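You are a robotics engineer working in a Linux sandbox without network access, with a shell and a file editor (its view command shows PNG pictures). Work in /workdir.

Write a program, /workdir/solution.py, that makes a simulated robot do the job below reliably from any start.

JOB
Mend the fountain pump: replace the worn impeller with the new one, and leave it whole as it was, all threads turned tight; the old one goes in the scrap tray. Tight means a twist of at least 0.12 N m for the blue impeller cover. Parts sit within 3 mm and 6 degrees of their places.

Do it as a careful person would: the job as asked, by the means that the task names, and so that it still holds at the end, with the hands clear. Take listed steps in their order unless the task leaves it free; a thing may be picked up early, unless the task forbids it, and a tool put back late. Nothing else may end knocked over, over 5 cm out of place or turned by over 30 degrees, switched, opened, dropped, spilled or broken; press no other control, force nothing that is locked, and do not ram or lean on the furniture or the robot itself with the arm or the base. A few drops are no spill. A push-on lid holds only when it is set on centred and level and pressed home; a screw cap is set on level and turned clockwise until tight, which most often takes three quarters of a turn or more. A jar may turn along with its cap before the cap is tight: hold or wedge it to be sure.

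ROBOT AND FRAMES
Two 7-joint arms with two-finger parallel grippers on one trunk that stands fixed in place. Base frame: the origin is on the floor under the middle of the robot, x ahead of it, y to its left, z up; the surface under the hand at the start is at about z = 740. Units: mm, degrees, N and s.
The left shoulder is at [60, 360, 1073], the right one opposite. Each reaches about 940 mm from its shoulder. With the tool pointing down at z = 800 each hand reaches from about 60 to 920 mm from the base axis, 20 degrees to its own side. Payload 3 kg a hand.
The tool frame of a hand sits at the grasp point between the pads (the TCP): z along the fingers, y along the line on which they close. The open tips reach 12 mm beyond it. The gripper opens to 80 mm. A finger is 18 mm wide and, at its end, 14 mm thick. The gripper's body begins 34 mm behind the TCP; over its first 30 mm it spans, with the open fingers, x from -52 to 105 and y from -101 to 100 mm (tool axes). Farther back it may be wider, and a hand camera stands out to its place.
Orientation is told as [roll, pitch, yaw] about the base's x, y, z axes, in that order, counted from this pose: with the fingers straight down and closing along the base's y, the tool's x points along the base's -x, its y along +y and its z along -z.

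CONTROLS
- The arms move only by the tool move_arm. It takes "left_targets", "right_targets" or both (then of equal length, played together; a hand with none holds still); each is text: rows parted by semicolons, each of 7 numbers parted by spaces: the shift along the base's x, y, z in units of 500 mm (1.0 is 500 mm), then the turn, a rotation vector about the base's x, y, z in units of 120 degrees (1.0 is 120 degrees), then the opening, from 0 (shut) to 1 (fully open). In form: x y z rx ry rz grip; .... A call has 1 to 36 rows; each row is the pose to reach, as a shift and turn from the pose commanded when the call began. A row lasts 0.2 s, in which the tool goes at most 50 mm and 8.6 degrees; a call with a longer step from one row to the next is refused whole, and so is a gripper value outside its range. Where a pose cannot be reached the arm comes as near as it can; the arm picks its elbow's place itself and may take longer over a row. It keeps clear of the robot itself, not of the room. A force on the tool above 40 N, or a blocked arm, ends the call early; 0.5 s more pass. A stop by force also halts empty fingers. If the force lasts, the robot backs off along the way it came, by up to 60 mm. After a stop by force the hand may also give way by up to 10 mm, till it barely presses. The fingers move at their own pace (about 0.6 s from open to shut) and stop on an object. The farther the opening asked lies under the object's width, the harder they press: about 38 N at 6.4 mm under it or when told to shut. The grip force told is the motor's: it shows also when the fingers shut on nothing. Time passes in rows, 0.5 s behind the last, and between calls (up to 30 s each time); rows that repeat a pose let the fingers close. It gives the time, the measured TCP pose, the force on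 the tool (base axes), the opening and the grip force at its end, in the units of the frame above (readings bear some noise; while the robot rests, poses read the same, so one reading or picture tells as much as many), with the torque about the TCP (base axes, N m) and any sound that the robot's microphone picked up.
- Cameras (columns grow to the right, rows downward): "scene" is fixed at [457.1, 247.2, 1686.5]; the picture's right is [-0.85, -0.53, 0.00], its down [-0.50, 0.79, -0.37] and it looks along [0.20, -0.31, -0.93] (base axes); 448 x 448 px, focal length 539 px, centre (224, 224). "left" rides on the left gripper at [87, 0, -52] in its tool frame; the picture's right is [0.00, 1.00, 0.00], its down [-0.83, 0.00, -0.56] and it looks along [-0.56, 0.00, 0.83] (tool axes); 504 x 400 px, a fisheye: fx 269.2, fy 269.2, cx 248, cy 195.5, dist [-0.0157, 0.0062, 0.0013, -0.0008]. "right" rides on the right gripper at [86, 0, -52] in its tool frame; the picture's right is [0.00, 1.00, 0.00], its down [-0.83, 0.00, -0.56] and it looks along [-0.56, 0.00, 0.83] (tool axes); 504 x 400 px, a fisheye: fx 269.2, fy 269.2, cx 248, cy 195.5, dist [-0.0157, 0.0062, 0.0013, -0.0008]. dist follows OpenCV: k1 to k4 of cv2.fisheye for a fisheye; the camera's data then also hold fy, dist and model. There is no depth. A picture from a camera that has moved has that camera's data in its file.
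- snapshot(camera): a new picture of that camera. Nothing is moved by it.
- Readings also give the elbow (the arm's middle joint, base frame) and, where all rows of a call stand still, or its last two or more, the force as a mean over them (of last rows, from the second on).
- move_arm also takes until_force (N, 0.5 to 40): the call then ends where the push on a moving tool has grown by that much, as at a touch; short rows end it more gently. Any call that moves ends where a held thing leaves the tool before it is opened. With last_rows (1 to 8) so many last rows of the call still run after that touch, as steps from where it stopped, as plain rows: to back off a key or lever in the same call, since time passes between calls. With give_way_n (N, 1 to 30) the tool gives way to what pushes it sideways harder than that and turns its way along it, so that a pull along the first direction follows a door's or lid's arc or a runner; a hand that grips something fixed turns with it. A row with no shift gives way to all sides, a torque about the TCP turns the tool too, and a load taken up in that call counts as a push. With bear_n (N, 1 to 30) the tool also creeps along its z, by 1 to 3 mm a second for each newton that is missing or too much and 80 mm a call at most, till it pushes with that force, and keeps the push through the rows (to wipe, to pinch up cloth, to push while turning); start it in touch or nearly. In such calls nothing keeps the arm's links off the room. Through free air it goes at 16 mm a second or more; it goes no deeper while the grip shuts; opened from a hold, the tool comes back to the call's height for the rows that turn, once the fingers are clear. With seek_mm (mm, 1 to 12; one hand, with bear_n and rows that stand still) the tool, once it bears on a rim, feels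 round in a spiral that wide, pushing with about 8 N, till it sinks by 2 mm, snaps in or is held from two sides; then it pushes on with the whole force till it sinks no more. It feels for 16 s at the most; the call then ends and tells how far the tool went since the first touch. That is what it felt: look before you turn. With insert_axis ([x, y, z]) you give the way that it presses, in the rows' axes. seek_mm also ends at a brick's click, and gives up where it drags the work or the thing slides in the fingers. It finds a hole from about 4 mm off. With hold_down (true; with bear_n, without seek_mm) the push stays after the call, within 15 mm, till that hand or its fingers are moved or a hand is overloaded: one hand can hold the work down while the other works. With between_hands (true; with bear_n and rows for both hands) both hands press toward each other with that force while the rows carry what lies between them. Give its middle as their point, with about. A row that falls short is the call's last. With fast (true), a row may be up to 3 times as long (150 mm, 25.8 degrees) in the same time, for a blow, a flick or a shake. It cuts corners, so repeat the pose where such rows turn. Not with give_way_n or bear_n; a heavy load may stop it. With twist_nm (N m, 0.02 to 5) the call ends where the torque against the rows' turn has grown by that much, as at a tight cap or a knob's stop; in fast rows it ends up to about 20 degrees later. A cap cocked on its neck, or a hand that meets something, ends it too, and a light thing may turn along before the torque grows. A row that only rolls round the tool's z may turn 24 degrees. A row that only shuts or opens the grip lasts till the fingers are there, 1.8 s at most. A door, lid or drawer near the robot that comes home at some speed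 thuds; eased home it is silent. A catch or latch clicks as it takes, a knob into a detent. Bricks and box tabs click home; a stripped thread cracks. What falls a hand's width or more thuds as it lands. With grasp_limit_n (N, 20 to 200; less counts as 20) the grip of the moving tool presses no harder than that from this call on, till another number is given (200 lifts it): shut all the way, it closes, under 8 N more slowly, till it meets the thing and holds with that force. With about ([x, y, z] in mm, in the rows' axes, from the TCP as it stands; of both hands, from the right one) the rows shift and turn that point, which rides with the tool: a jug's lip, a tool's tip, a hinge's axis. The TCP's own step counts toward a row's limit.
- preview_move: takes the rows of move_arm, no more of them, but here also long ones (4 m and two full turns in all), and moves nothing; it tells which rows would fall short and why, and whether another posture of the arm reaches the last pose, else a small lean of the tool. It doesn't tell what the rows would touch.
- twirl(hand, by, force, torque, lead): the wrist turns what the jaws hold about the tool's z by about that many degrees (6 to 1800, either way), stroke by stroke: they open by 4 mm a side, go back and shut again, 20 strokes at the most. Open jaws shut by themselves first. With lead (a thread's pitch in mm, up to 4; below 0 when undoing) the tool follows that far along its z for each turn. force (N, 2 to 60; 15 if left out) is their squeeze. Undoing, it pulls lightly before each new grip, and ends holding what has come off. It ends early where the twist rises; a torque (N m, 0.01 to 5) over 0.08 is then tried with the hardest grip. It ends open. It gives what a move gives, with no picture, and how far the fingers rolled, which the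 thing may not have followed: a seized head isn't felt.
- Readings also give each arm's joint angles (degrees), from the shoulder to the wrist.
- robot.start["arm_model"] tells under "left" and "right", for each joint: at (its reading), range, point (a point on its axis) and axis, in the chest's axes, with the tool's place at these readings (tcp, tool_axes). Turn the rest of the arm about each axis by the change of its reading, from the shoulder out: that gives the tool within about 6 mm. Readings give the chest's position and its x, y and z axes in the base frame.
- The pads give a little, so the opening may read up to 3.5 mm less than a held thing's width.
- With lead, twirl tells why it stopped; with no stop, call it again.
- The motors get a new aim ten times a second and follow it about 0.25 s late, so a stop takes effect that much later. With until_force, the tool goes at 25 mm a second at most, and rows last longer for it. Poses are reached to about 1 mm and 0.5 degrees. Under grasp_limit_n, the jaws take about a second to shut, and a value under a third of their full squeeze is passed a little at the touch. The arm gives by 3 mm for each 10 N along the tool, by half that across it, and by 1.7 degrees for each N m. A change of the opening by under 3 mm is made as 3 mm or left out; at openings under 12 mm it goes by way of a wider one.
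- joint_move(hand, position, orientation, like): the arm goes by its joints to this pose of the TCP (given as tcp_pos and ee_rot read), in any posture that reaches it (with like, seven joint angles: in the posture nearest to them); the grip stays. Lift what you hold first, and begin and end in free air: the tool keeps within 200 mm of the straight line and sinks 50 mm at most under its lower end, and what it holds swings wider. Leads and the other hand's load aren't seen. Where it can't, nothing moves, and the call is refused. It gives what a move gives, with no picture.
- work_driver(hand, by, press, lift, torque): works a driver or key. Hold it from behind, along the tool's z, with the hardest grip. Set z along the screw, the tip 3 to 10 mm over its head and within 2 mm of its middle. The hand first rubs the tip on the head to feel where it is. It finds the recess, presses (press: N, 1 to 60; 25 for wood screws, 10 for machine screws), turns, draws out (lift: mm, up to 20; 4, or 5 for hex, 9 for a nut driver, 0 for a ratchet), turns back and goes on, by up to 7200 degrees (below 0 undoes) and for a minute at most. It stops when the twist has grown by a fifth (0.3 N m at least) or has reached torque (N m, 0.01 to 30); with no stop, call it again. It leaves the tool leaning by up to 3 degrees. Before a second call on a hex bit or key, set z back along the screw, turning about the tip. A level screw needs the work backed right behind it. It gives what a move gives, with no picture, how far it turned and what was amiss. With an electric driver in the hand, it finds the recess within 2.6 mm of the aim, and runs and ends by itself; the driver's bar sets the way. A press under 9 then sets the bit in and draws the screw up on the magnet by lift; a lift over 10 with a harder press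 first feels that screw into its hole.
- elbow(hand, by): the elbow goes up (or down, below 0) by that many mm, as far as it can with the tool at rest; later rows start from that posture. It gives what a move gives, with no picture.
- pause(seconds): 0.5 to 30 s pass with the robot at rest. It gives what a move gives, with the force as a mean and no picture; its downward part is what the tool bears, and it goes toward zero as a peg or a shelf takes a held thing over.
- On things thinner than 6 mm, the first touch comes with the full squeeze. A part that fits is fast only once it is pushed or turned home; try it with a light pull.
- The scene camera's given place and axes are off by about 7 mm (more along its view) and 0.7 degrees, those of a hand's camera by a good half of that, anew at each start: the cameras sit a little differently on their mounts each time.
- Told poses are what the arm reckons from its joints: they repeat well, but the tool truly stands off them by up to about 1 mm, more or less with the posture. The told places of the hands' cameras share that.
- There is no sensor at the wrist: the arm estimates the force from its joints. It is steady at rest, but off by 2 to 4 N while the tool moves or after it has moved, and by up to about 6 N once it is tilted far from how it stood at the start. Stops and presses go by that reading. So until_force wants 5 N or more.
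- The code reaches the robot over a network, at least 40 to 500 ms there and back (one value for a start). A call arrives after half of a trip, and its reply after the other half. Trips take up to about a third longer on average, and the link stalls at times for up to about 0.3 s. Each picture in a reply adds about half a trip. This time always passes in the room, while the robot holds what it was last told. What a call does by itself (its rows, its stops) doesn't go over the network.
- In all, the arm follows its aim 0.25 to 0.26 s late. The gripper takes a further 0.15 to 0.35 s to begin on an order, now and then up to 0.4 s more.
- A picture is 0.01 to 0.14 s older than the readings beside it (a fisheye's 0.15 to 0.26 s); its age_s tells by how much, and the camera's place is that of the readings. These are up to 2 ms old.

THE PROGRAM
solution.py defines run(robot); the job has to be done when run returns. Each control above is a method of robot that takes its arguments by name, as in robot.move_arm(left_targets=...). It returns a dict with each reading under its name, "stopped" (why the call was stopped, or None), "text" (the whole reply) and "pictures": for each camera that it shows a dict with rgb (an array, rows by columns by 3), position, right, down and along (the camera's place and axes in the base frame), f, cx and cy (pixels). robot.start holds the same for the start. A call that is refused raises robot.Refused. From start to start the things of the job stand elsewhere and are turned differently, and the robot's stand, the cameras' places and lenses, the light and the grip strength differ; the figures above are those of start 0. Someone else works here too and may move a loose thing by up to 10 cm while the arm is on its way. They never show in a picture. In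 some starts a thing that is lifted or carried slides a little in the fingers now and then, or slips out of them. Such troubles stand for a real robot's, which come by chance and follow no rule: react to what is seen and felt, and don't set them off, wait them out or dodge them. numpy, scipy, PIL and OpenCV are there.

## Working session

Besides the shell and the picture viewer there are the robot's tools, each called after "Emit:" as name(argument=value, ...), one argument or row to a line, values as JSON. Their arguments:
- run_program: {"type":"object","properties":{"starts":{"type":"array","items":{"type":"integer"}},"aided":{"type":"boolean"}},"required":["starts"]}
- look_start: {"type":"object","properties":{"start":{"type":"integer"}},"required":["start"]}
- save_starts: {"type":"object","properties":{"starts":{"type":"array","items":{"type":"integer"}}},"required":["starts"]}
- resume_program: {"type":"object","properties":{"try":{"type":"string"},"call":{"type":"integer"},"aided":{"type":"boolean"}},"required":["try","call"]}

Start 0 reads:
t: 0.0
left_tcp_pos: [535.5, 325.3, 1064.3]
left_ee_rot: [0.0, -0.1, 0.1]
left_contact_force: [0.0, 0.0, 0.1]
left_torque: [-0.01, 0.0, -0.01]
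left_grip_width: 80.0
left_grip_force: 0.1
left_joint angles: [0.5, -11.6, 3.5, 132.8, 0.9, 58.7, 3.6]
left_elbow: [76.9, 355.0, 1398.9]
right_tcp_pos: [551.6, -132.6, 1002.5]
right_ee_rot: [0.0, 0.0, -0.1]
right_contact_force: [0.0, 0.1, 0.0]
right_torque: [-0.01, 0.0, 0.0]
right_grip_width: 80.0
right_grip_force: 0.0
right_joint angles: [19.9, 3.5, 5.0, 125.0, -0.4, 51.5, 25.1]
right_elbow: [153.0, -318.9, 1383.0]
chest position: [0.0, -0.1, 1073.0]
chest axes: [[1.0, 0.0004, 0.0], [-0.0004, 1.0, 0.0], [0.0, 0.0, 1.0]]
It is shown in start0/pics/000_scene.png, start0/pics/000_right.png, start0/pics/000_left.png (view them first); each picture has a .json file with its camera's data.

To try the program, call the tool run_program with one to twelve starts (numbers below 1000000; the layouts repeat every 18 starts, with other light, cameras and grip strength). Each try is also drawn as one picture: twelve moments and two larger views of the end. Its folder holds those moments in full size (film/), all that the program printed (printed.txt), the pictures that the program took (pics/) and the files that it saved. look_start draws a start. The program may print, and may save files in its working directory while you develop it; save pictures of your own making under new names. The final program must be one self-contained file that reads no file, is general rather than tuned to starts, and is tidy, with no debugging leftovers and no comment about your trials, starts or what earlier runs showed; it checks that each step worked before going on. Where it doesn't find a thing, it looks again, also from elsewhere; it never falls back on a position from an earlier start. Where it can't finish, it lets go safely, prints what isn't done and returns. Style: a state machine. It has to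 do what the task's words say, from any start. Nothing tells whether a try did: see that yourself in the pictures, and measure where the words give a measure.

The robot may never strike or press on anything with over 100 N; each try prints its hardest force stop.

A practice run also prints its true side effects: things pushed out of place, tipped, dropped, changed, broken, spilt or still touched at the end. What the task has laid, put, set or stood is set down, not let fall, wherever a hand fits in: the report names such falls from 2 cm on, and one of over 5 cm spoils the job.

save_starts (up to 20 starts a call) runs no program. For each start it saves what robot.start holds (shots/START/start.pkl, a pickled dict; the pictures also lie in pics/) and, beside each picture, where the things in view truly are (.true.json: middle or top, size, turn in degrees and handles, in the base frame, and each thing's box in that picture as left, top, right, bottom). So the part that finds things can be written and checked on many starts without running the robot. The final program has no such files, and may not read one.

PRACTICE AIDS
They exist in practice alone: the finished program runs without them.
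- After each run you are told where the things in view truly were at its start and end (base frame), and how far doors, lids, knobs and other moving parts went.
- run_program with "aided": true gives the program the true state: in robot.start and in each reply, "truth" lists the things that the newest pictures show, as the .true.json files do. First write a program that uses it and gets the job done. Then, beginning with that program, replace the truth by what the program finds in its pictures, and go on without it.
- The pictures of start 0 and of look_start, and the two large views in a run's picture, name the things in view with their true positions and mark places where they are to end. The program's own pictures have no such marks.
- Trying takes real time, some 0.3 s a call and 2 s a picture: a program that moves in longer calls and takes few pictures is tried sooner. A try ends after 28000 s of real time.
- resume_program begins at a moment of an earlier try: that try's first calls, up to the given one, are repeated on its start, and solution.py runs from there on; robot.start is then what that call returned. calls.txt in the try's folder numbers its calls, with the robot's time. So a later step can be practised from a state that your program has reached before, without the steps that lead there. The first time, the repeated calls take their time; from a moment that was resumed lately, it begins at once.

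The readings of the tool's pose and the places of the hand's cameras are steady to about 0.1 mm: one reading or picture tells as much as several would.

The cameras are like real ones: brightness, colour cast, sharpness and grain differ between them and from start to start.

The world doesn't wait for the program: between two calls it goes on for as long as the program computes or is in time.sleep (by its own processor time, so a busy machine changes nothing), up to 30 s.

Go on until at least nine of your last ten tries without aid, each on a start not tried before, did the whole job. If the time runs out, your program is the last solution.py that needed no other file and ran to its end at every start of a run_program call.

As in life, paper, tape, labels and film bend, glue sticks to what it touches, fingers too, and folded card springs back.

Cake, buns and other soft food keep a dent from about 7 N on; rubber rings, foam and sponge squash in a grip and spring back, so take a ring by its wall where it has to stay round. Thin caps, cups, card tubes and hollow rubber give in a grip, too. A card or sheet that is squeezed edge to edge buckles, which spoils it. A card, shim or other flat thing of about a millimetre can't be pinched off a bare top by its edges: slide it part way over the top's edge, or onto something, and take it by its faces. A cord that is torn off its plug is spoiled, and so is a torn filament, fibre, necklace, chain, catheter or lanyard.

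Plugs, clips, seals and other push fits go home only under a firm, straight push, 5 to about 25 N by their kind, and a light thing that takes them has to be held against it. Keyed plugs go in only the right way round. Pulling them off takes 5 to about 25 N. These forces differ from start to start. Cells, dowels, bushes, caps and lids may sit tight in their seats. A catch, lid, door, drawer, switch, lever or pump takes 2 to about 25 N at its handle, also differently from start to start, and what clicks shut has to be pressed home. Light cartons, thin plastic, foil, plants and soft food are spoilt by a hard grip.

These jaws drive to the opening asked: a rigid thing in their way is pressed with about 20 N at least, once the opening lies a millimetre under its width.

```bash
cd /workdir; ls -laR . | head -50; cat start0/pics/*.json; nproc; free -g; python3 -c "import sys,cv2,scipy,numpy;print(sys.version,cv2.__version__,scipy.__version__,numpy.__version__)"
```

```text
.:
total 16
drwxr-xr-x  4 agent agent 4096 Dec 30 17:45 .
drwxr-xr-x 22 root  root  4096 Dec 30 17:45 ..
drwxr-xr-x  2 agent agent 4096 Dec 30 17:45 pics
drwxr-xr-x  3 agent agent 4096 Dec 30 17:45 start0

./pics:
total 8
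drwxr-xr-x 2 agent agent 4096 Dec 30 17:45 .
drwxr-xr-x 4 agent agent 4096 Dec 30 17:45 ..

./start0:
total 12
drwxr-xr-x 3 agent agent 4096 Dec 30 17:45 .
drwxr-xr-x 4 agent agent 4096 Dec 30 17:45 ..
drwxr-xr-x 2 agent agent 4096 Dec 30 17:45 pics

./start0/pics:
total 856
drwxr-xr-x 2 agent agent   4096 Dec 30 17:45 .
drwxr-xr-x 3 agent agent   4096 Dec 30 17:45 ..
-rw-r--r-- 1 agent agent    270 Jan  1  1970 000_left.json
-rw-r--r-- 1 agent agent 243613 Jan  1  1970 000_left.png
-rw-r--r-- 1 agent agent    268 Jan  1  1970 000_right.json
-rw-r--r-- 1 agent agent 288222 Jan  1  1970 000_right.png
-rw-r--r-- 1 agent agent    197 Jan  1  1970 000_scene.json
-rw-r--r-- 1 agent agent 318225 Jan  1  1970 000_scene.png
{"position": [448.7, 325.0, 1115.6], "right": [-0.003, 1.0, -0.0008], "down": [0.8254, 0.0029, 0.5646], "along": [0.5646, 0.0011, -0.8254], "f": 269.2, "cx": 248.0, "cy": 195.5, "fy": 269.2, "dist": [-0.0157, 0.0062, 0.0013, -0.0008], "model": "fisheye", "age_s": 0.239}{"position": [465.4, -132.8, 1054.2], "right": [0.0005, 1.0, 0.0003], "down": [0.8261, -0.0005, 0.5635], "along": [0.5635, -0.0, -0.8261], "f": 269.2, "cx": 248.0, "cy": 195.5, "fy": 269.2, "dist": [-0.0157, 0.0062, 0.0013, -0.0008], "model": "fisheye", "age_s": 0.19}{"position": [457.1, 247.2, 1686.5], "right": [-0.8458, -0.5336, 0.0], "down": [-0.4958, 0.7858, -0.3697], "along": [0.1973, -0.3127, -0.9291], "f": 538.7, "cx": 224.0, "cy": 224.0, "age_s": 0.017}2
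               total        used        free      shared  buff/cache   available
Mem:               3           0           3           0           0           3
Swap:              0           0           0
3.13.15 (main, Aug  5 2026, 12:25:43) [GCC 15.3.0] 4.12.0 1.16.1 2.3.5
```

View /workdir/start0/pics/000_scene.png

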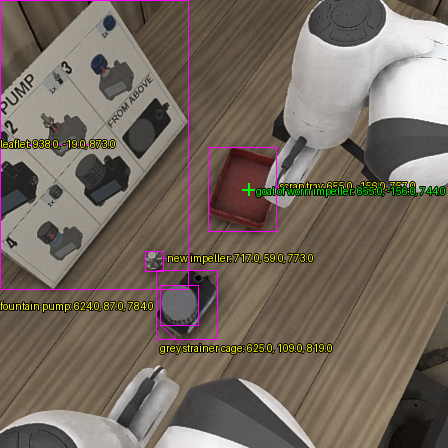

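View /workdir/start0/pics/000_right.png

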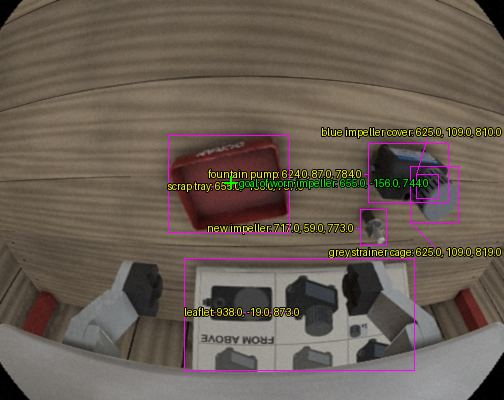

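View /workdir/start0/pics/000_left.png

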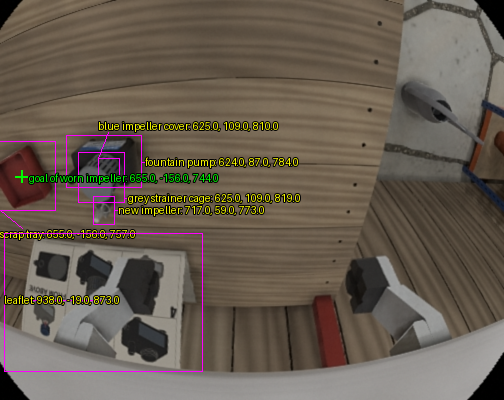

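Emit:
save_starts(
  starts=[0,1,2,3,4,5,6,7,8,9,10,11,12,13,14,15,16,17],
)

```text
shots/0: start.pkl, pics/000_scene.true.json, pics/000_right.true.json, pics/000_left.true.json
shots/1: start.pkl, pics/000_scene.true.json, pics/000_right.true.json, pics/000_left.true.json
shots/2: start.pkl, pics/000_scene.true.json, pics/000_right.true.json, pics/000_left.true.json
shots/3: start.pkl, pics/000_scene.true.json, pics/000_right.true.json, pics/000_left.true.json
shots/4: start.pkl, pics/000_scene.true.json, pics/000_right.true.json, pics/000_left.true.json
shots/5: start.pkl, pics/000_scene.true.json, pics/000_right.true.json, pics/000_left.true.json
shots/6: start.pkl, pics/000_scene.true.json, pics/000_right.true.json, pics/000_left.true.json
shots/7: start.pkl, pics/000_scene.true.json, pics/000_right.true.json, pics/000_left.true.json
shots/8: start.pkl, pics/000_scene.true.json, pics/000_right.true.json, pics/000_left.true.json
shots/9: start.pkl, pics/000_scene.true.json, pics/000_right.true.json, pics/000_left.true.json
shots/10: start.pkl, pics/000_scene.true.json, pics/000_right.true.json, pics/000_left.true.json
shots/11: start.pkl, pics/000_scene.true.json, pics/000_right.true.json, pics/000_left.true.json
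shots/12: start.pkl, pics/000_scene.true.json, pics/000_right.true.json, pics/000_left.true.json
shots/13: start.pkl, pics/000_scene.true.json, pics/000_right.true.json, pics/000_left.true.json
shots/14: start.pkl, pics/000_scene.true.json, pics/000_right.true.json, pics/000_left.true.json
shots/15: start.pkl, pics/000_scene.true.json, pics/000_right.true.json, pics/000_left.true.json
shots/16: start.pkl, pics/000_scene.true.json, pics/000_right.true.json, pics/000_left.true.json
shots/17: start.pkl, pics/000_scene.true.json, pics/000_right.true.json, pics/000_left.true.json
```

```bash
cd /workdir; ls -R shots | head -30; ls pics | head; for f in shots/0/pics/*.true.json; do echo $f; cat $f; echo; done
```

```text
shots:
0
1
10
11
12
13
14
15
16
17
2
3
4
5
6
7
8
9

shots/0:
pics
start.pkl

shots/0/pics:
000_left.json
000_left.png
000_left.true.json
000_right.json
000_right.png
shots/0/pics/000_left.true.json
{"time_s": 0.0, "things": [{"name": "fountain pump", "centre": [624.0, 87.0, 784.0], "size": [113.0, 58.0, 88.0], "yaw": -93.0, "tilt": 0, "foot_top_z": [740.0, 828.0], "box": [66, 135, 141, 187]}, {"name": "new impeller", "centre": [717.0, 59.0, 773.0], "size": [30.0, 30.0, 66.0], "yaw": -88.0, "tilt": 0, "foot_top_z": [740.0, 806.0], "box": [93, 196, 114, 224]}, {"name": "blue impeller cover", "centre": [625.0, 109.0, 810.0], "size": [48.0, 48.0, 24.0], "yaw": -93.0, "tilt": 0, "foot_top_z": [798.0, 822.0], "box": [98, 158, 119, 178]}, {"name": "grey strainer cage", "centre": [625.0, 109.0, 819.0], "size": [58.0, 58.0, 42.0], "yaw": -93.0, "tilt": 0, "foot_top_z": [798.0, 840.0], "box": [78, 152, 124, 202]}, {"name": "scrap tray", "top": [655.0, -156.0, 744.0], "size": [128.0, 98.0], "yaw": -77.0}, {"name": "scrap tray", "centre": [655.0, -156.0, 757.0], "size":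 [140.0, 110.0, 34.0], "yaw": -77.0, "tilt": 0, "foot_top_z": [740.0, 774.0], "box": [-10, 141, 55, 210]}, {"name": "leaflet", "centre": [938.0, -19.0, 873.0], "size": [420.0, 193.0, 265.0], "yaw": -91.0, "tilt": 0, "foot_top_z": [740.0, 1005.0], "box": [4, 233, 202, 371]}]}
shots/0/pics/000_right.true.json
{"time_s": 0.0, "things": [{"name": "fountain pump", "centre": [624.0, 87.0, 784.0], "size": [113.0, 58.0, 88.0], "yaw": -93.0, "tilt": 0, "foot_top_z": [740.0, 828.0], "box": [368, 143, 448, 202]}, {"name": "new impeller", "centre": [717.0, 59.0, 773.0], "size": [30.0, 30.0, 66.0], "yaw": -88.0, "tilt": 0, "foot_top_z": [740.0, 806.0], "box": [360, 209, 386, 245]}, {"name": "blue impeller cover", "centre": [625.0, 109.0, 810.0], "size": [48.0, 48.0, 24.0], "yaw": -93.0, "tilt": 0, "foot_top_z": [798.0, 822.0], "box": [416, 174, 438, 198]}, {"name": "grey strainer cage", "centre": [625.0, 109.0, 819.0], "size": [58.0, 58.0, 42.0], "yaw": -93.0, "tilt": 0, "foot_top_z": [798.0, 840.0], "box": [410, 166, 458, 222]}, {"name": "scrap tray", "top": [655.0, -156.0, 744.0], "size": [128.0, 98.0], "yaw": -77.0}, {"name": "scrap tray", "centre": [655.0, -156.0, 757.0], "size": [140.0, 110.0, 34.0], "yaw": -77.0, "tilt": 0, "foot_top_z": [740.0, 774.0], "box": [168, 135, 289, 232]}, {"name": "leaflet", "centre": [938.0, -19.0, 873.0], "size": [420.0, 193.0, 265.0], "yaw": -91.0, "tilt": 0, "foot_top_z": [740.0, 1005.0], "box": [184, 258, 414, 370]}]}
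shots/0/pics/000_scene.true.json
{"time_s": 0.0, "things": [{"name": "fountain pump", "centre": [624.0, 87.0, 784.0], "size": [113.0, 58.0, 88.0], "yaw": -93.0, "tilt": 0, "foot_top_z": [740.0, 828.0], "box": [156, 270, 217, 339]}, {"name": "new impeller", "centre": [717.0, 59.0, 773.0], "size": [30.0, 30.0, 66.0], "yaw": -88.0, "tilt": 0, "foot_top_z": [740.0, 806.0], "box": [145, 251, 163, 271]}, {"name": "blue impeller cover", "centre": [625.0, 109.0, 810.0], "size": [48.0, 48.0, 24.0], "yaw": -93.0, "tilt": 0, "foot_top_z": [798.0, 822.0]}, {"name": "grey strainer cage", "centre": [625.0, 109.0, 819.0], "size": [58.0, 58.0, 42.0], "yaw": -93.0, "tilt": 0, "foot_top_z": [798.0, 840.0], "box": [160, 285, 198, 325]}, {"name": "scrap tray", "top": [655.0, -156.0, 744.0], "size": [128.0, 98.0], "yaw": -77.0}, {"name": "scrap tray", "centre": [655.0, -156.0, 757.0], "size": [140.0, 110.0, 34.0], "yaw": -77.0, "tilt": 0, "foot_top_z": [740.0, 774.0], "box": [208, 147, 276, 231]}, {"name": "leaflet", "centre": [938.0, -19.0, 873.0], "size": [420.0, 193.0, 265.0], "yaw": -91.0, "tilt": 0, "foot_top_z": [740.0, 1005.0], "box": [0, 0, 188, 289]}]}
```

```bash
cd /workdir; mkdir -p tools view; cat > tools/summ.py <<'E'
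import json,pickle,glob,sys
for s in range(18):
    d={}
    for c in ['scene','left','right']:
        for t in json.load(open(f'shots/{s}/pics/000_{c}.true.json'))['things']:
            if 'centre' in t: d[t['name']]=t
    st=pickle.load(open(f'shots/{s}/start.pkl','rb'))
    print(s, st['left_tcp_pos'], st['right_tcp_pos'], st['pictures']['scene']['position'])
    for k,t in d.items(): print('    ',k,t['centre'],t['size'],t['yaw'],t['foot_top_z'])
print(st.keys()); print(st['text']); print(st['arm_model'])
E
python3 tools/summ.py
python3 - <<'E'
from PIL import Image
import pickle
for c in ['scene']:
  for h in range(2):
    W=Image.new('RGB',(448*3,448*3))
    for i in range(9):
        s=h*9+i
        st=pickle.load(open(f'/workdir/shots/{s}/start.pkl','rb'))
        W.paste(Image.fromarray(st['pictures'][c]['rgb']),(448*(i%3),448*(i//3)))
    W.save(f'/workdir/view/{c}{h}.png')
E
```

```text
0 [535.5, 325.3, 1064.3] [551.6, -132.6, 1002.5] [ 457.1  247.2 1686.5]
     fountain pump [624.0, 87.0, 784.0] [113.0, 58.0, 88.0] -93.0 [740.0, 828.0]
     new impeller [717.0, 59.0, 773.0] [30.0, 30.0, 66.0] -88.0 [740.0, 806.0]
     blue impeller cover [625.0, 109.0, 810.0] [48.0, 48.0, 24.0] -93.0 [798.0, 822.0]
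     grey strainer cage [625.0, 109.0, 819.0] [58.0, 58.0, 42.0] -93.0 [798.0, 840.0]
     scrap tray [655.0, -156.0, 757.0] [140.0, 110.0, 34.0] -77.0 [740.0, 774.0]
     leaflet [938.0, -19.0, 873.0] [420.0, 193.0, 265.0] -91.0 [740.0, 1005.0]
1 [510.4, 239.2, 1051.3] [581.2, -239.0, 1087.8] [ 503.4  442.8 1564.5]
     fountain pump [689.0, 45.0, 784.0] [113.0, 58.0, 88.0] -109.0 [740.0, 828.0]
     new impeller [799.0, 18.0, 773.0] [30.0, 30.0, 66.0] 10.0 [740.0, 806.0]
     blue impeller cover [696.0, 66.0, 810.0] [48.0, 48.0, 24.0] -109.0 [798.0, 822.0]
     grey strainer cage [696.0, 66.0, 819.0] [58.0, 58.0, 42.0] -109.0 [798.0, 840.0]
     scrap tray [760.0, -235.0, 757.0] [140.0, 110.0, 34.0] -90.0 [740.0, 774.0]
2 [427.2, 291.2, 1063.6] [515.4, -137.1, 1040.2] [ 337.6  687.7 1389.5]
     fountain pump [715.0, 73.0, 784.0] [113.0, 58.0, 88.0] -55.0 [740.0, 828.0]
     new impeller [723.0, 339.0, 773.0] [30.0, 30.0, 66.0] -6.0 [740.0, 806.0]
     blue impeller cover [702.0, 91.0, 810.0] [48.0, 48.0, 24.0] -55.0 [798.0, 822.0]
     grey strainer cage [702.0, 91.0, 819.0] [58.0, 58.0, 42.0] -55.0 [798.0, 840.0]
     scrap tray [720.0, -93.0, 757.0] [140.0, 110.0, 34.0] -175.0 [740.0, 774.0]
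3 [407.0, 55.9, 1072.5] [511.0, -265.8, 1080.8] [ 377.4  388.7 1527.3]
     fountain pump [686.0, -125.0, 784.0] [113.0, 58.0, 88.0] -112.0 [740.0, 828.0]
     new impeller [724.0, 10.0, 773.0] [30.0, 30.0, 66.0] -26.0 [740.0, 806.0]
     blue impeller cover [694.0, -104.0, 810.0] [48.0, 48.0, 24.0] -112.0 [798.0, 822.0]
     grey strainer cage [694.0, -104.0, 819.0] [58.0, 58.0, 42.0] -112.0 [798.0, 840.0]
     scrap tray [710.0, -335.0, 757.0] [140.0, 110.0, 34.0] -90.0 [740.0, 774.0]
4 [461.4, 273.3, 1036.1] [630.1, -194.0, 1103.0] [ 424.8   71.4 1661.4]
     fountain pump [731.0, 115.0, 784.0] [113.0, 58.0, 88.0] -114.0 [740.0, 828.0]
     new impeller [870.0, 254.0, 773.0] [30.0, 30.0, 66.0] -125.0 [740.0, 806.0]
     blue impeller cover [740.0, 136.0, 810.0] [48.0, 48.0, 24.0] -114.0 [798.0, 822.0]
     grey strainer cage [740.0, 136.0, 819.0] [58.0, 58.0, 42.0] -114.0 [798.0, 840.0]
     scrap tray [710.0, -135.0, 757.0] [140.0, 110.0, 34.0] -90.0 [740.0, 774.0]
     leaflet [930.0, -15.0, 873.0] [420.0, 193.0, 265.0] -85.0 [740.0, 1005.0]
5 [550.7, 135.4, 1108.9] [581.5, -244.3, 1110.5] [ 352.8   -8.  1646.9]
     fountain pump [762.0, -37.0, 784.0] [113.0, 58.0, 88.0] -56.0 [740.0, 828.0]
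     new impeller [667.0, 20.0, 773.0] [30.0, 30.0, 66.0] -24.0 [740.0, 806.0]
     grey strainer cage [750.0, -19.0, 819.0] [58.0, 58.0, 42.0] -56.0 [798.0, 840.0]
     scrap tray [760.0, -235.0, 757.0] [140.0, 110.0, 34.0] -90.0 [740.0, 774.0]
6 [478.2, 347.0, 1047.7] [648.3, -166.4, 1068.9] [ 392.6  142.7 1727.4]
     fountain pump [663.0, 135.0, 784.0] [113.0, 58.0, 88.0] -139.0 [740.0, 828.0]
     new impeller [761.0, 177.0, 773.0] [30.0, 30.0, 66.0] 80.0 [740.0, 806.0]
     blue impeller cover [680.0, 149.0, 810.0] [48.0, 48.0, 24.0] -139.0 [798.0, 822.0]
     grey strainer cage [680.0, 149.0, 819.0] [58.0, 58.0, 42.0] -139.0 [798.0, 840.0]
     scrap tray [710.0, -235.0, 757.0] [140.0, 110.0, 34.0] -90.0 [740.0, 774.0]
     leaflet [939.0, -24.0, 873.0] [420.0, 193.0, 265.0] -90.0 [740.0, 1005.0]
7 [543.9, 109.3, 1034.1] [450.2, -291.9, 1062.4] [ 505.3   65.6 1695.3]
     fountain pump [720.0, -85.0, 784.0] [113.0, 58.0, 88.0] -32.0 [740.0, 828.0]
     new impeller [727.0, 59.0, 773.0] [30.0, 30.0, 66.0] 85.0 [740.0, 806.0]
     blue impeller cover [701.0, -73.0, 810.0] [48.0, 48.0, 24.0] -32.0 [798.0, 822.0]
     grey strainer cage [701.0, -73.0, 819.0] [58.0, 58.0, 42.0] -32.0 [798.0, 840.0]
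     scrap tray [760.0, -335.0, 757.0] [140.0, 110.0, 34.0] -90.0 [740.0, 774.0]
8 [531.9, 286.0, 1056.4] [524.5, -191.8, 1015.8] [ 204.  1030.7 1306.5]
     fountain pump [690.0, 62.0, 784.0] [113.0, 58.0, 88.0] -109.0 [740.0, 828.0]
     new impeller [631.0, 187.0, 773.0] [30.0, 30.0, 66.0] 148.0 [740.0, 806.0]
     blue impeller cover [697.0, 84.0, 810.0] [48.0, 48.0, 24.0] -109.0 [798.0, 822.0]
     grey strainer cage [697.0, 84.0, 819.0] [58.0, 58.0, 42.0] -109.0 [798.0, 840.0]
     scrap tray [710.0, -135.0, 757.0] [140.0, 110.0, 34.0] -90.0 [740.0, 774.0]
9 [475.6, 267.6, 1060.8] [518.4, -194.1, 1045.0] [ 362.6  183.6 1709.8]
     fountain pump [563.0, 57.0, 784.0] [113.0, 58.0, 88.0] -141.0 [740.0, 828.0]
     new impeller [680.0, 62.0, 773.0] [30.0, 30.0, 66.0] -120.0 [740.0, 806.0]
     blue impeller cover [580.0, 71.0, 810.0] [48.0, 48.0, 24.0] -141.0 [798.0, 822.0]
     grey strainer cage [580.0, 71.0, 819.0] [58.0, 58.0, 42.0] -141.0 [798.0, 840.0]
     scrap tray [710.0, -185.0, 757.0] [140.0, 110.0, 34.0] -90.0 [740.0, 774.0]
10 [471.4, 240.3, 1104.6] [594.3, -181.2, 1066.7] [ 177.6  595.  1376.3]
     fountain pump [584.0, 68.0, 784.0] [113.0, 58.0, 88.0] -120.0 [740.0, 828.0]
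     new impeller [699.0, 59.0, 773.0] [30.0, 30.0, 66.0] 147.0 [740.0, 806.0]
     blue impeller cover [595.0, 87.0, 810.0] [48.0, 48.0, 24.0] -120.0 [798.0, 822.0]
     grey strainer cage [595.0, 87.0, 819.0] [58.0, 58.0, 42.0] -120.0 [798.0, 840.0]
     scrap tray [710.0, -235.0, 757.0] [140.0, 110.0, 34.0] -90.0 [740.0, 774.0]
11 [560.0, 295.6, 1073.6] [534.6, -133.9, 1007.7] [ 522.   581.9 1473.2]
     fountain pump [754.0, 200.0, 784.0] [113.0, 58.0, 88.0] -38.0 [740.0, 828.0]
     new impeller [742.0, 87.0, 773.0] [30.0, 30.0, 66.0] 19.0 [740.0, 806.0]
     blue impeller cover [736.0, 213.0, 810.0] [48.0, 48.0, 24.0] -38.0 [798.0, 822.0]
     grey strainer cage [736.0, 213.0, 819.0] [58.0, 58.0, 42.0] -38.0 [798.0, 840.0]
     scrap tray [760.0, -185.0, 757.0] [140.0, 110.0, 34.0] -90.0 [740.0, 774.0]
12 [520.3, 188.8, 1051.7] [636.8, -283.2, 1059.3] [ 342.2  546.7 1816.4]
     fountain pump [748.0, 35.0, 784.0] [113.0, 58.0, 88.0] -157.0 [740.0, 828.0]
     new impeller [850.0, -5.0, 773.0] [30.0, 30.0, 66.0] -173.0 [740.0, 806.0]
     blue impeller cover [769.0, 44.0, 810.0] [48.0, 48.0, 24.0] -157.0 [798.0, 822.0]
     grey strainer cage [769.0, 44.0, 819.0] [58.0, 58.0, 42.0] -157.0 [798.0, 840.0]
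     scrap tray [810.0, -285.0, 757.0] [140.0, 110.0, 34.0] -90.0 [740.0, 774.0]
13 [646.9, 240.3, 1066.9] [556.4, -225.7, 1025.9] [ 401.8  637.3 1341.6]
     fountain pump [664.0, -14.0, 784.0] [113.0, 58.0, 88.0] -89.0 [740.0, 828.0]
     new impeller [651.0, 80.0, 773.0] [30.0, 30.0, 66.0] -51.0 [740.0, 806.0]
     blue impeller cover [663.0, 9.0, 810.0] [48.0, 48.0, 24.0] -89.0 [798.0, 822.0]
     grey strainer cage [663.0, 9.0, 819.0] [58.0, 58.0, 42.0] -89.0 [798.0, 840.0]
     scrap tray [710.0, -235.0, 757.0] [140.0, 110.0, 34.0] -90.0 [740.0, 774.0]
     leaflet [890.0, 75.0, 873.0] [420.0, 193.0, 265.0] -93.0 [740.0, 1005.0]
14 [567.9, 180.7, 1047.9] [499.1, -294.6, 1044.8] [ 446.9 -455.8 1560.6]
     fountain pump [738.0, -28.0, 784.0] [113.0, 58.0, 88.0] -137.0 [740.0, 828.0]
     new impeller [815.0, 110.0, 773.0] [30.0, 30.0, 66.0] 79.0 [740.0, 806.0]
     blue impeller cover [754.0, -13.0, 810.0] [48.0, 48.0, 24.0] -137.0 [798.0, 822.0]
     grey strainer cage [754.0, -13.0, 819.0] [58.0, 58.0, 42.0] -137.0 [798.0, 840.0]
     scrap tray [760.0, -235.0, 757.0] [140.0, 110.0, 34.0] -90.0 [740.0, 774.0]
15 [635.5, 162.6, 1073.3] [496.8, -211.4, 1059.0] [ 403.3 -620.3 1447.5]
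     fountain pump [773.0, -59.0, 784.0] [113.0, 58.0, 88.0] -109.0 [740.0, 828.0]
     new impeller [803.0, 52.0, 773.0] [30.0, 30.0, 66.0] -12.0 [740.0, 806.0]
     blue impeller cover [780.0, -38.0, 810.0] [48.0, 48.0, 24.0] -109.0 [798.0, 822.0]
     grey strainer cage [780.0, -38.0, 819.0] [58.0, 58.0, 42.0] -109.0 [798.0, 840.0]
     scrap tray [760.0, -285.0, 757.0] [140.0, 110.0, 34.0] -90.0 [740.0, 774.0]
     leaflet [952.0, 48.0, 873.0] [420.0, 193.0, 265.0] -87.0 [740.0, 1005.0]
16 [587.1, 330.3, 1054.1] [589.4, -234.9, 1003.9] [ 374.   193.5 1686.5]
     fountain pump [701.0, 92.0, 784.0] [113.0, 58.0, 88.0] -64.0 [740.0, 828.0]
     new impeller [734.0, 215.0, 773.0] [30.0, 30.0, 66.0] -167.0 [740.0, 806.0]
     blue impeller cover [691.0, 112.0, 810.0] [48.0, 48.0, 24.0] -64.0 [798.0, 822.0]
     grey strainer cage [691.0, 112.0, 819.0] [58.0, 58.0, 42.0] -64.0 [798.0, 840.0]
     scrap tray [760.0, -185.0, 757.0] [140.0, 110.0, 34.0] -90.0 [740.0, 774.0]
17 [553.1, 186.5, 1031.0] [531.7, -203.6, 1063.9] [ 359.8  -92.5 2020.2]
     fountain pump [769.0, -44.0, 784.0] [113.0, 58.0, 88.0] -65.0 [740.0, 828.0]
     new impeller [711.0, 159.0, 773.0] [30.0, 30.0, 66.0] 151.0 [740.0, 806.0]
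     blue impeller cover [759.0, -24.0, 810.0] [48.0, 48.0, 24.0] -65.0 [798.0, 822.0]
     grey strainer cage [759.0, -24.0, 819.0] [58.0, 58.0, 42.0] -65.0 [798.0, 840.0]
     scrap tray [760.0, -235.0, 757.0] [140.0, 110.0, 34.0] -90.0 [740.0, 774.0]
dict_keys(['stopped', 'text', 't', 'left_tcp_pos', 'left_ee_rot', 'left_contact_force', 'left_torque', 'left_grip_width', 'left_grip_force', 'left_joint angles', 'left_elbow', 'right_tcp_pos', 'right_ee_rot', 'right_contact_force', 'right_torque', 'right_grip_width', 'right_grip_force', 'right_joint angles', 'right_elbow', 'chest position', 'chest axes', 'pictures', 'arm_model'])
t: 0.0
left_tcp_pos: [553.1, 186.5, 1031.0]
left_ee_rot: [-0.1, -0.1, 0.1]
left_contact_force: [0.3, 0.0, -0.1]
left_torque: [0.05, 0.01, -0.01]
left_grip_width: 80.1
left_grip_force: 0.0
left_joint angles: [13.9, -1.7, 5.4, 126.9, 0.2, 54.8, 19.3]
left_elbow: [129.0, 334.9, 1390.9]
right_tcp_pos: [531.7, -203.6, 1063.9]
right_ee_rot: [0.0, 0.0, -0.2]
right_contact_force: [0.0, 0.0, 0.0]
right_torque: [0.0, -0.01, 0.0]
right_grip_width: 80.1
right_grip_force: 0.0
right_joint angles: [12.2, -8.2, 6.0, 129.1, 1.0, 59.0, 17.9]
right_elbow: [94.0, -344.1, 1397.1]
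chest position: [-0.1, 0.0, 1073.1]
chest axes: [[1.0, 0.0, 0.0], [0.0, 1.0, 0.0], [0.0, 0.0, 1.0]]
{'left': {'at': [13.9, -1.71, 5.44, 126.86, 0.25, 54.76, 19.34], 'range': [[-164.0, 164.0], [-99.0, 99.0], [-164.0, 164.0], [6.0, 174.0], [-164.0, 164.0], [-33.0, 179.0], [-209.0, 119.0]], 'point': [[60.0, 360.0, 0.0], [60.0, 360.0, 0.0], [50.9, 362.3, 315.9], [128.7, 334.9, 318.3], [469.9, 215.7, 164.6], [469.9, 215.7, 164.6], [553.1, 186.6, 57.8]], 'axis': [[0.0, 0.0, -1.0], [0.2402, 0.9707, 0.0], [0.0289, -0.0072, -0.9996], [0.3312, 0.9436, 0.0028], [-0.772, 0.2692, 0.5758], [0.3288, 0.9444, -0.0007], [-0.0011, 0.0011, 1.0]], 'slides': [False, False, False, False, False, False, False], 'tcp': [553.2, 186.5, -42.2], 'tool_axes': [[-1.0, -0.0024, -0.0011], [-0.0024, 1.0, -0.0011], [0.0011, -0.0011, -1.0]]}, 'right': {'at': [12.21, -8.16, 5.96, 129.07, 0.95, 59.03, 17.86], 'range': [[-164.0, 164.0], [-99.0, 99.0], [-164.0, 164.0], [6.0, 174.0], [-164.0, 164.0], [-33.0, 179.0], [-209.0, 119.0]], 'point': [[60.0, -360.0, 0.0], [60.0, -360.0, 0.0], [16.2, -369.5, 312.8], [93.8, -343.9, 324.4], [447.7, -230.1, 197.6], [447.7, -230.1, 197.6], [531.6, -203.5, 90.7]], 'axis': [[0.0, 0.0, 1.0], [-0.2115, 0.9774, 0.0], [-0.1386, -0.03, 0.9899], [-0.3108, 0.9503, -0.0147], [0.8174, 0.2594, -0.5144], [-0.3027, 0.9531, -0.0005], [0.0003, -0.0004, -1.0]], 'slides': [False, False, False, False, False, False, False], 'tcp': [531.6, -203.6, -9.3], 'tool_axes': [[-1.0, 0.0042, -0.0003], [0.0042, 1.0, -0.0004], [0.0003, -0.0004, -1.0]]}}
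```

View /workdir/view/scene0.png

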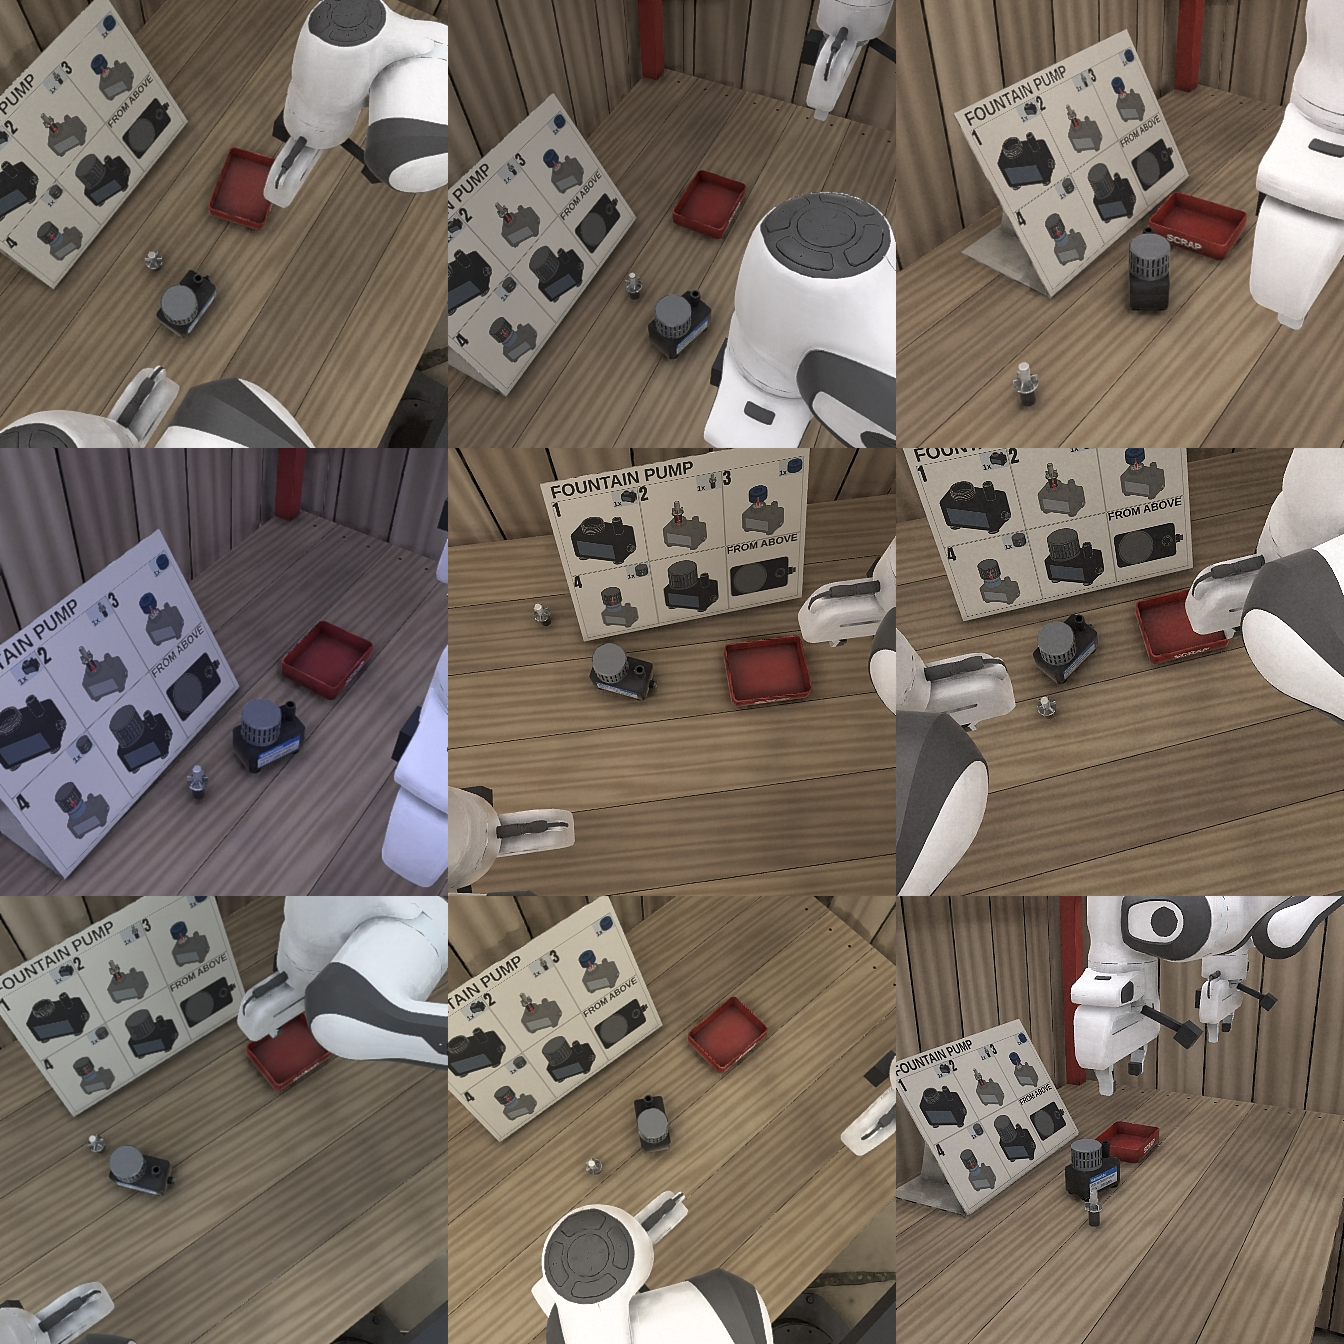

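View /workdir/view/scene1.png

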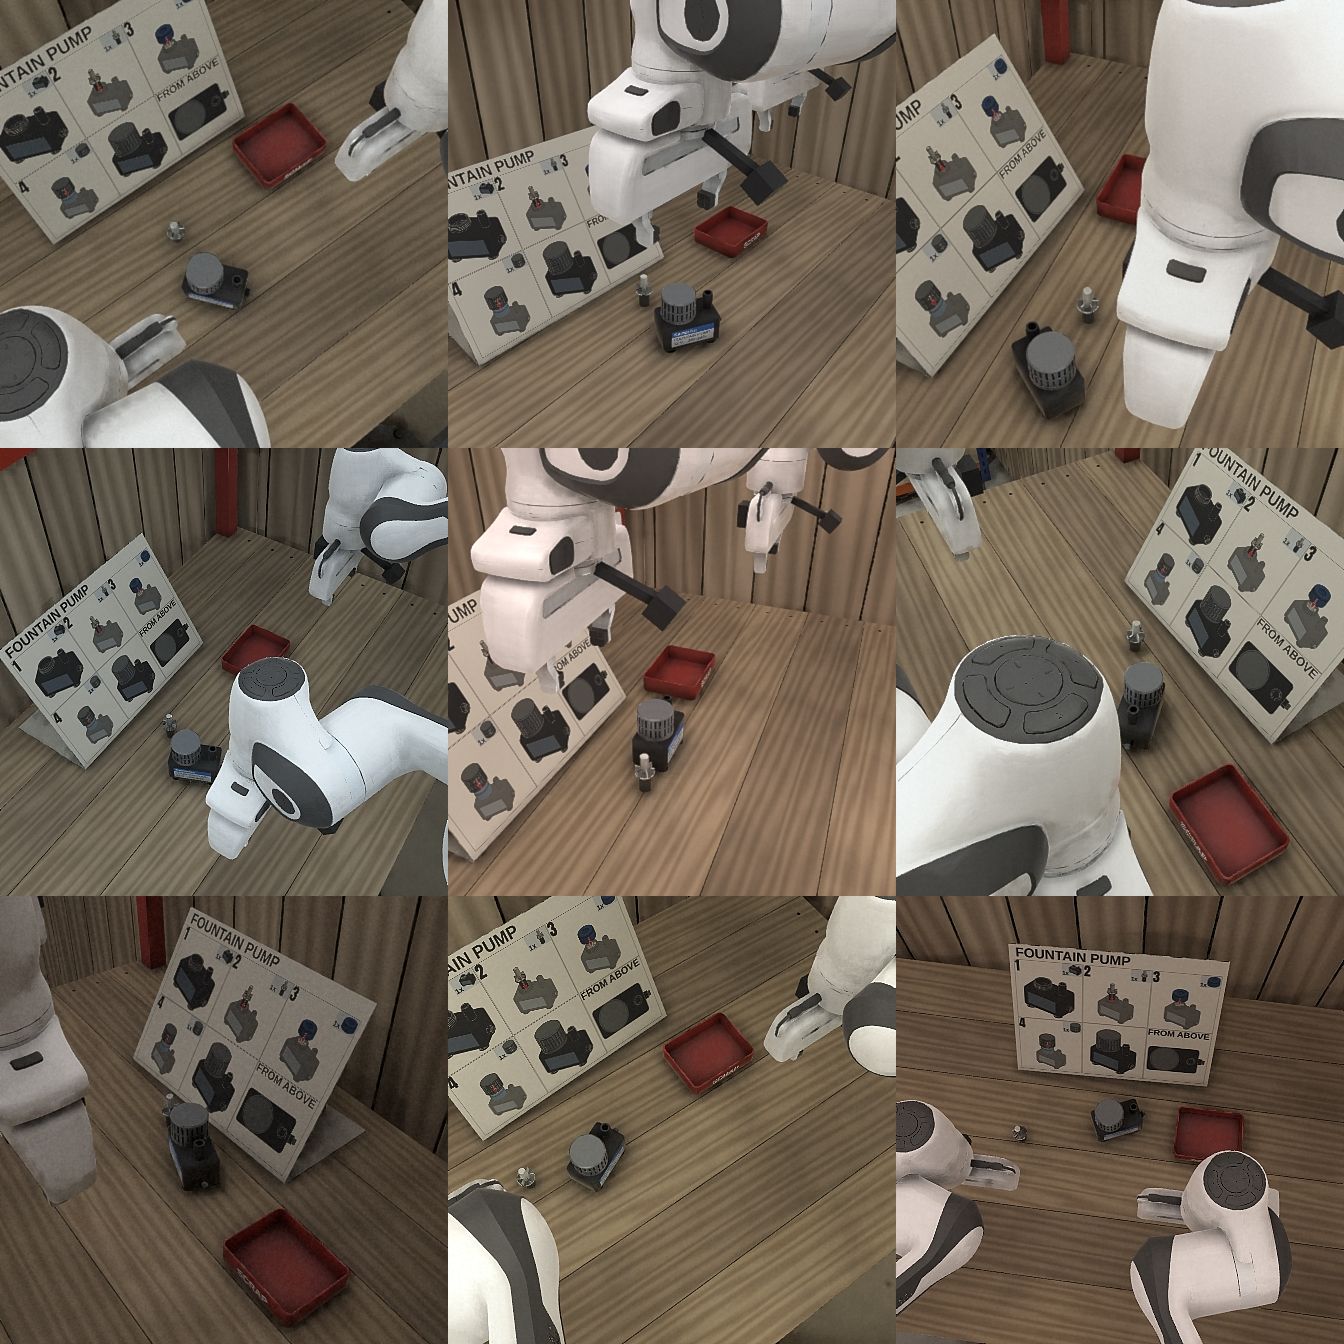

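```bash
cd /workdir; python3 - <<'E'
from PIL import Image
import pickle
for h in range(3):
    W=Image.new('RGB',(504*4,400*3))
    for i in range(6):
        s=h*6+i
        st=pickle.load(open(f'/workdir/shots/{s}/start.pkl','rb'))
        for j,c in enumerate(['left','right']):
            W.paste(Image.fromarray(st['pictures'][c]['rgb']).rotate(180),(504*(2*(i%2)+j),400*(i//2)))
    W.save(f'/workdir/view/hand{h}.png')
print({k:(v if k!='rgb' else v.shape) for k,v in st['pictures']['left'].items()})
E
```

```text
{'position': array([ 466.7,  186.3, 1082.4]), 'right': array([-0.0039,  1.    , -0.0026]), 'down': array([0.8264, 0.0047, 0.5631]), 'along': array([ 0.5631, -0.    , -0.8264]), 'f': 269.2, 'cx': 248.0, 'cy': 195.5, 'fy': 269.2, 'dist': array([-0.0157,  0.0062,  0.0013, -0.0008]), 'model': 'fisheye', 'age_s': 0.208, 'rgb': (400, 504, 3)}
```

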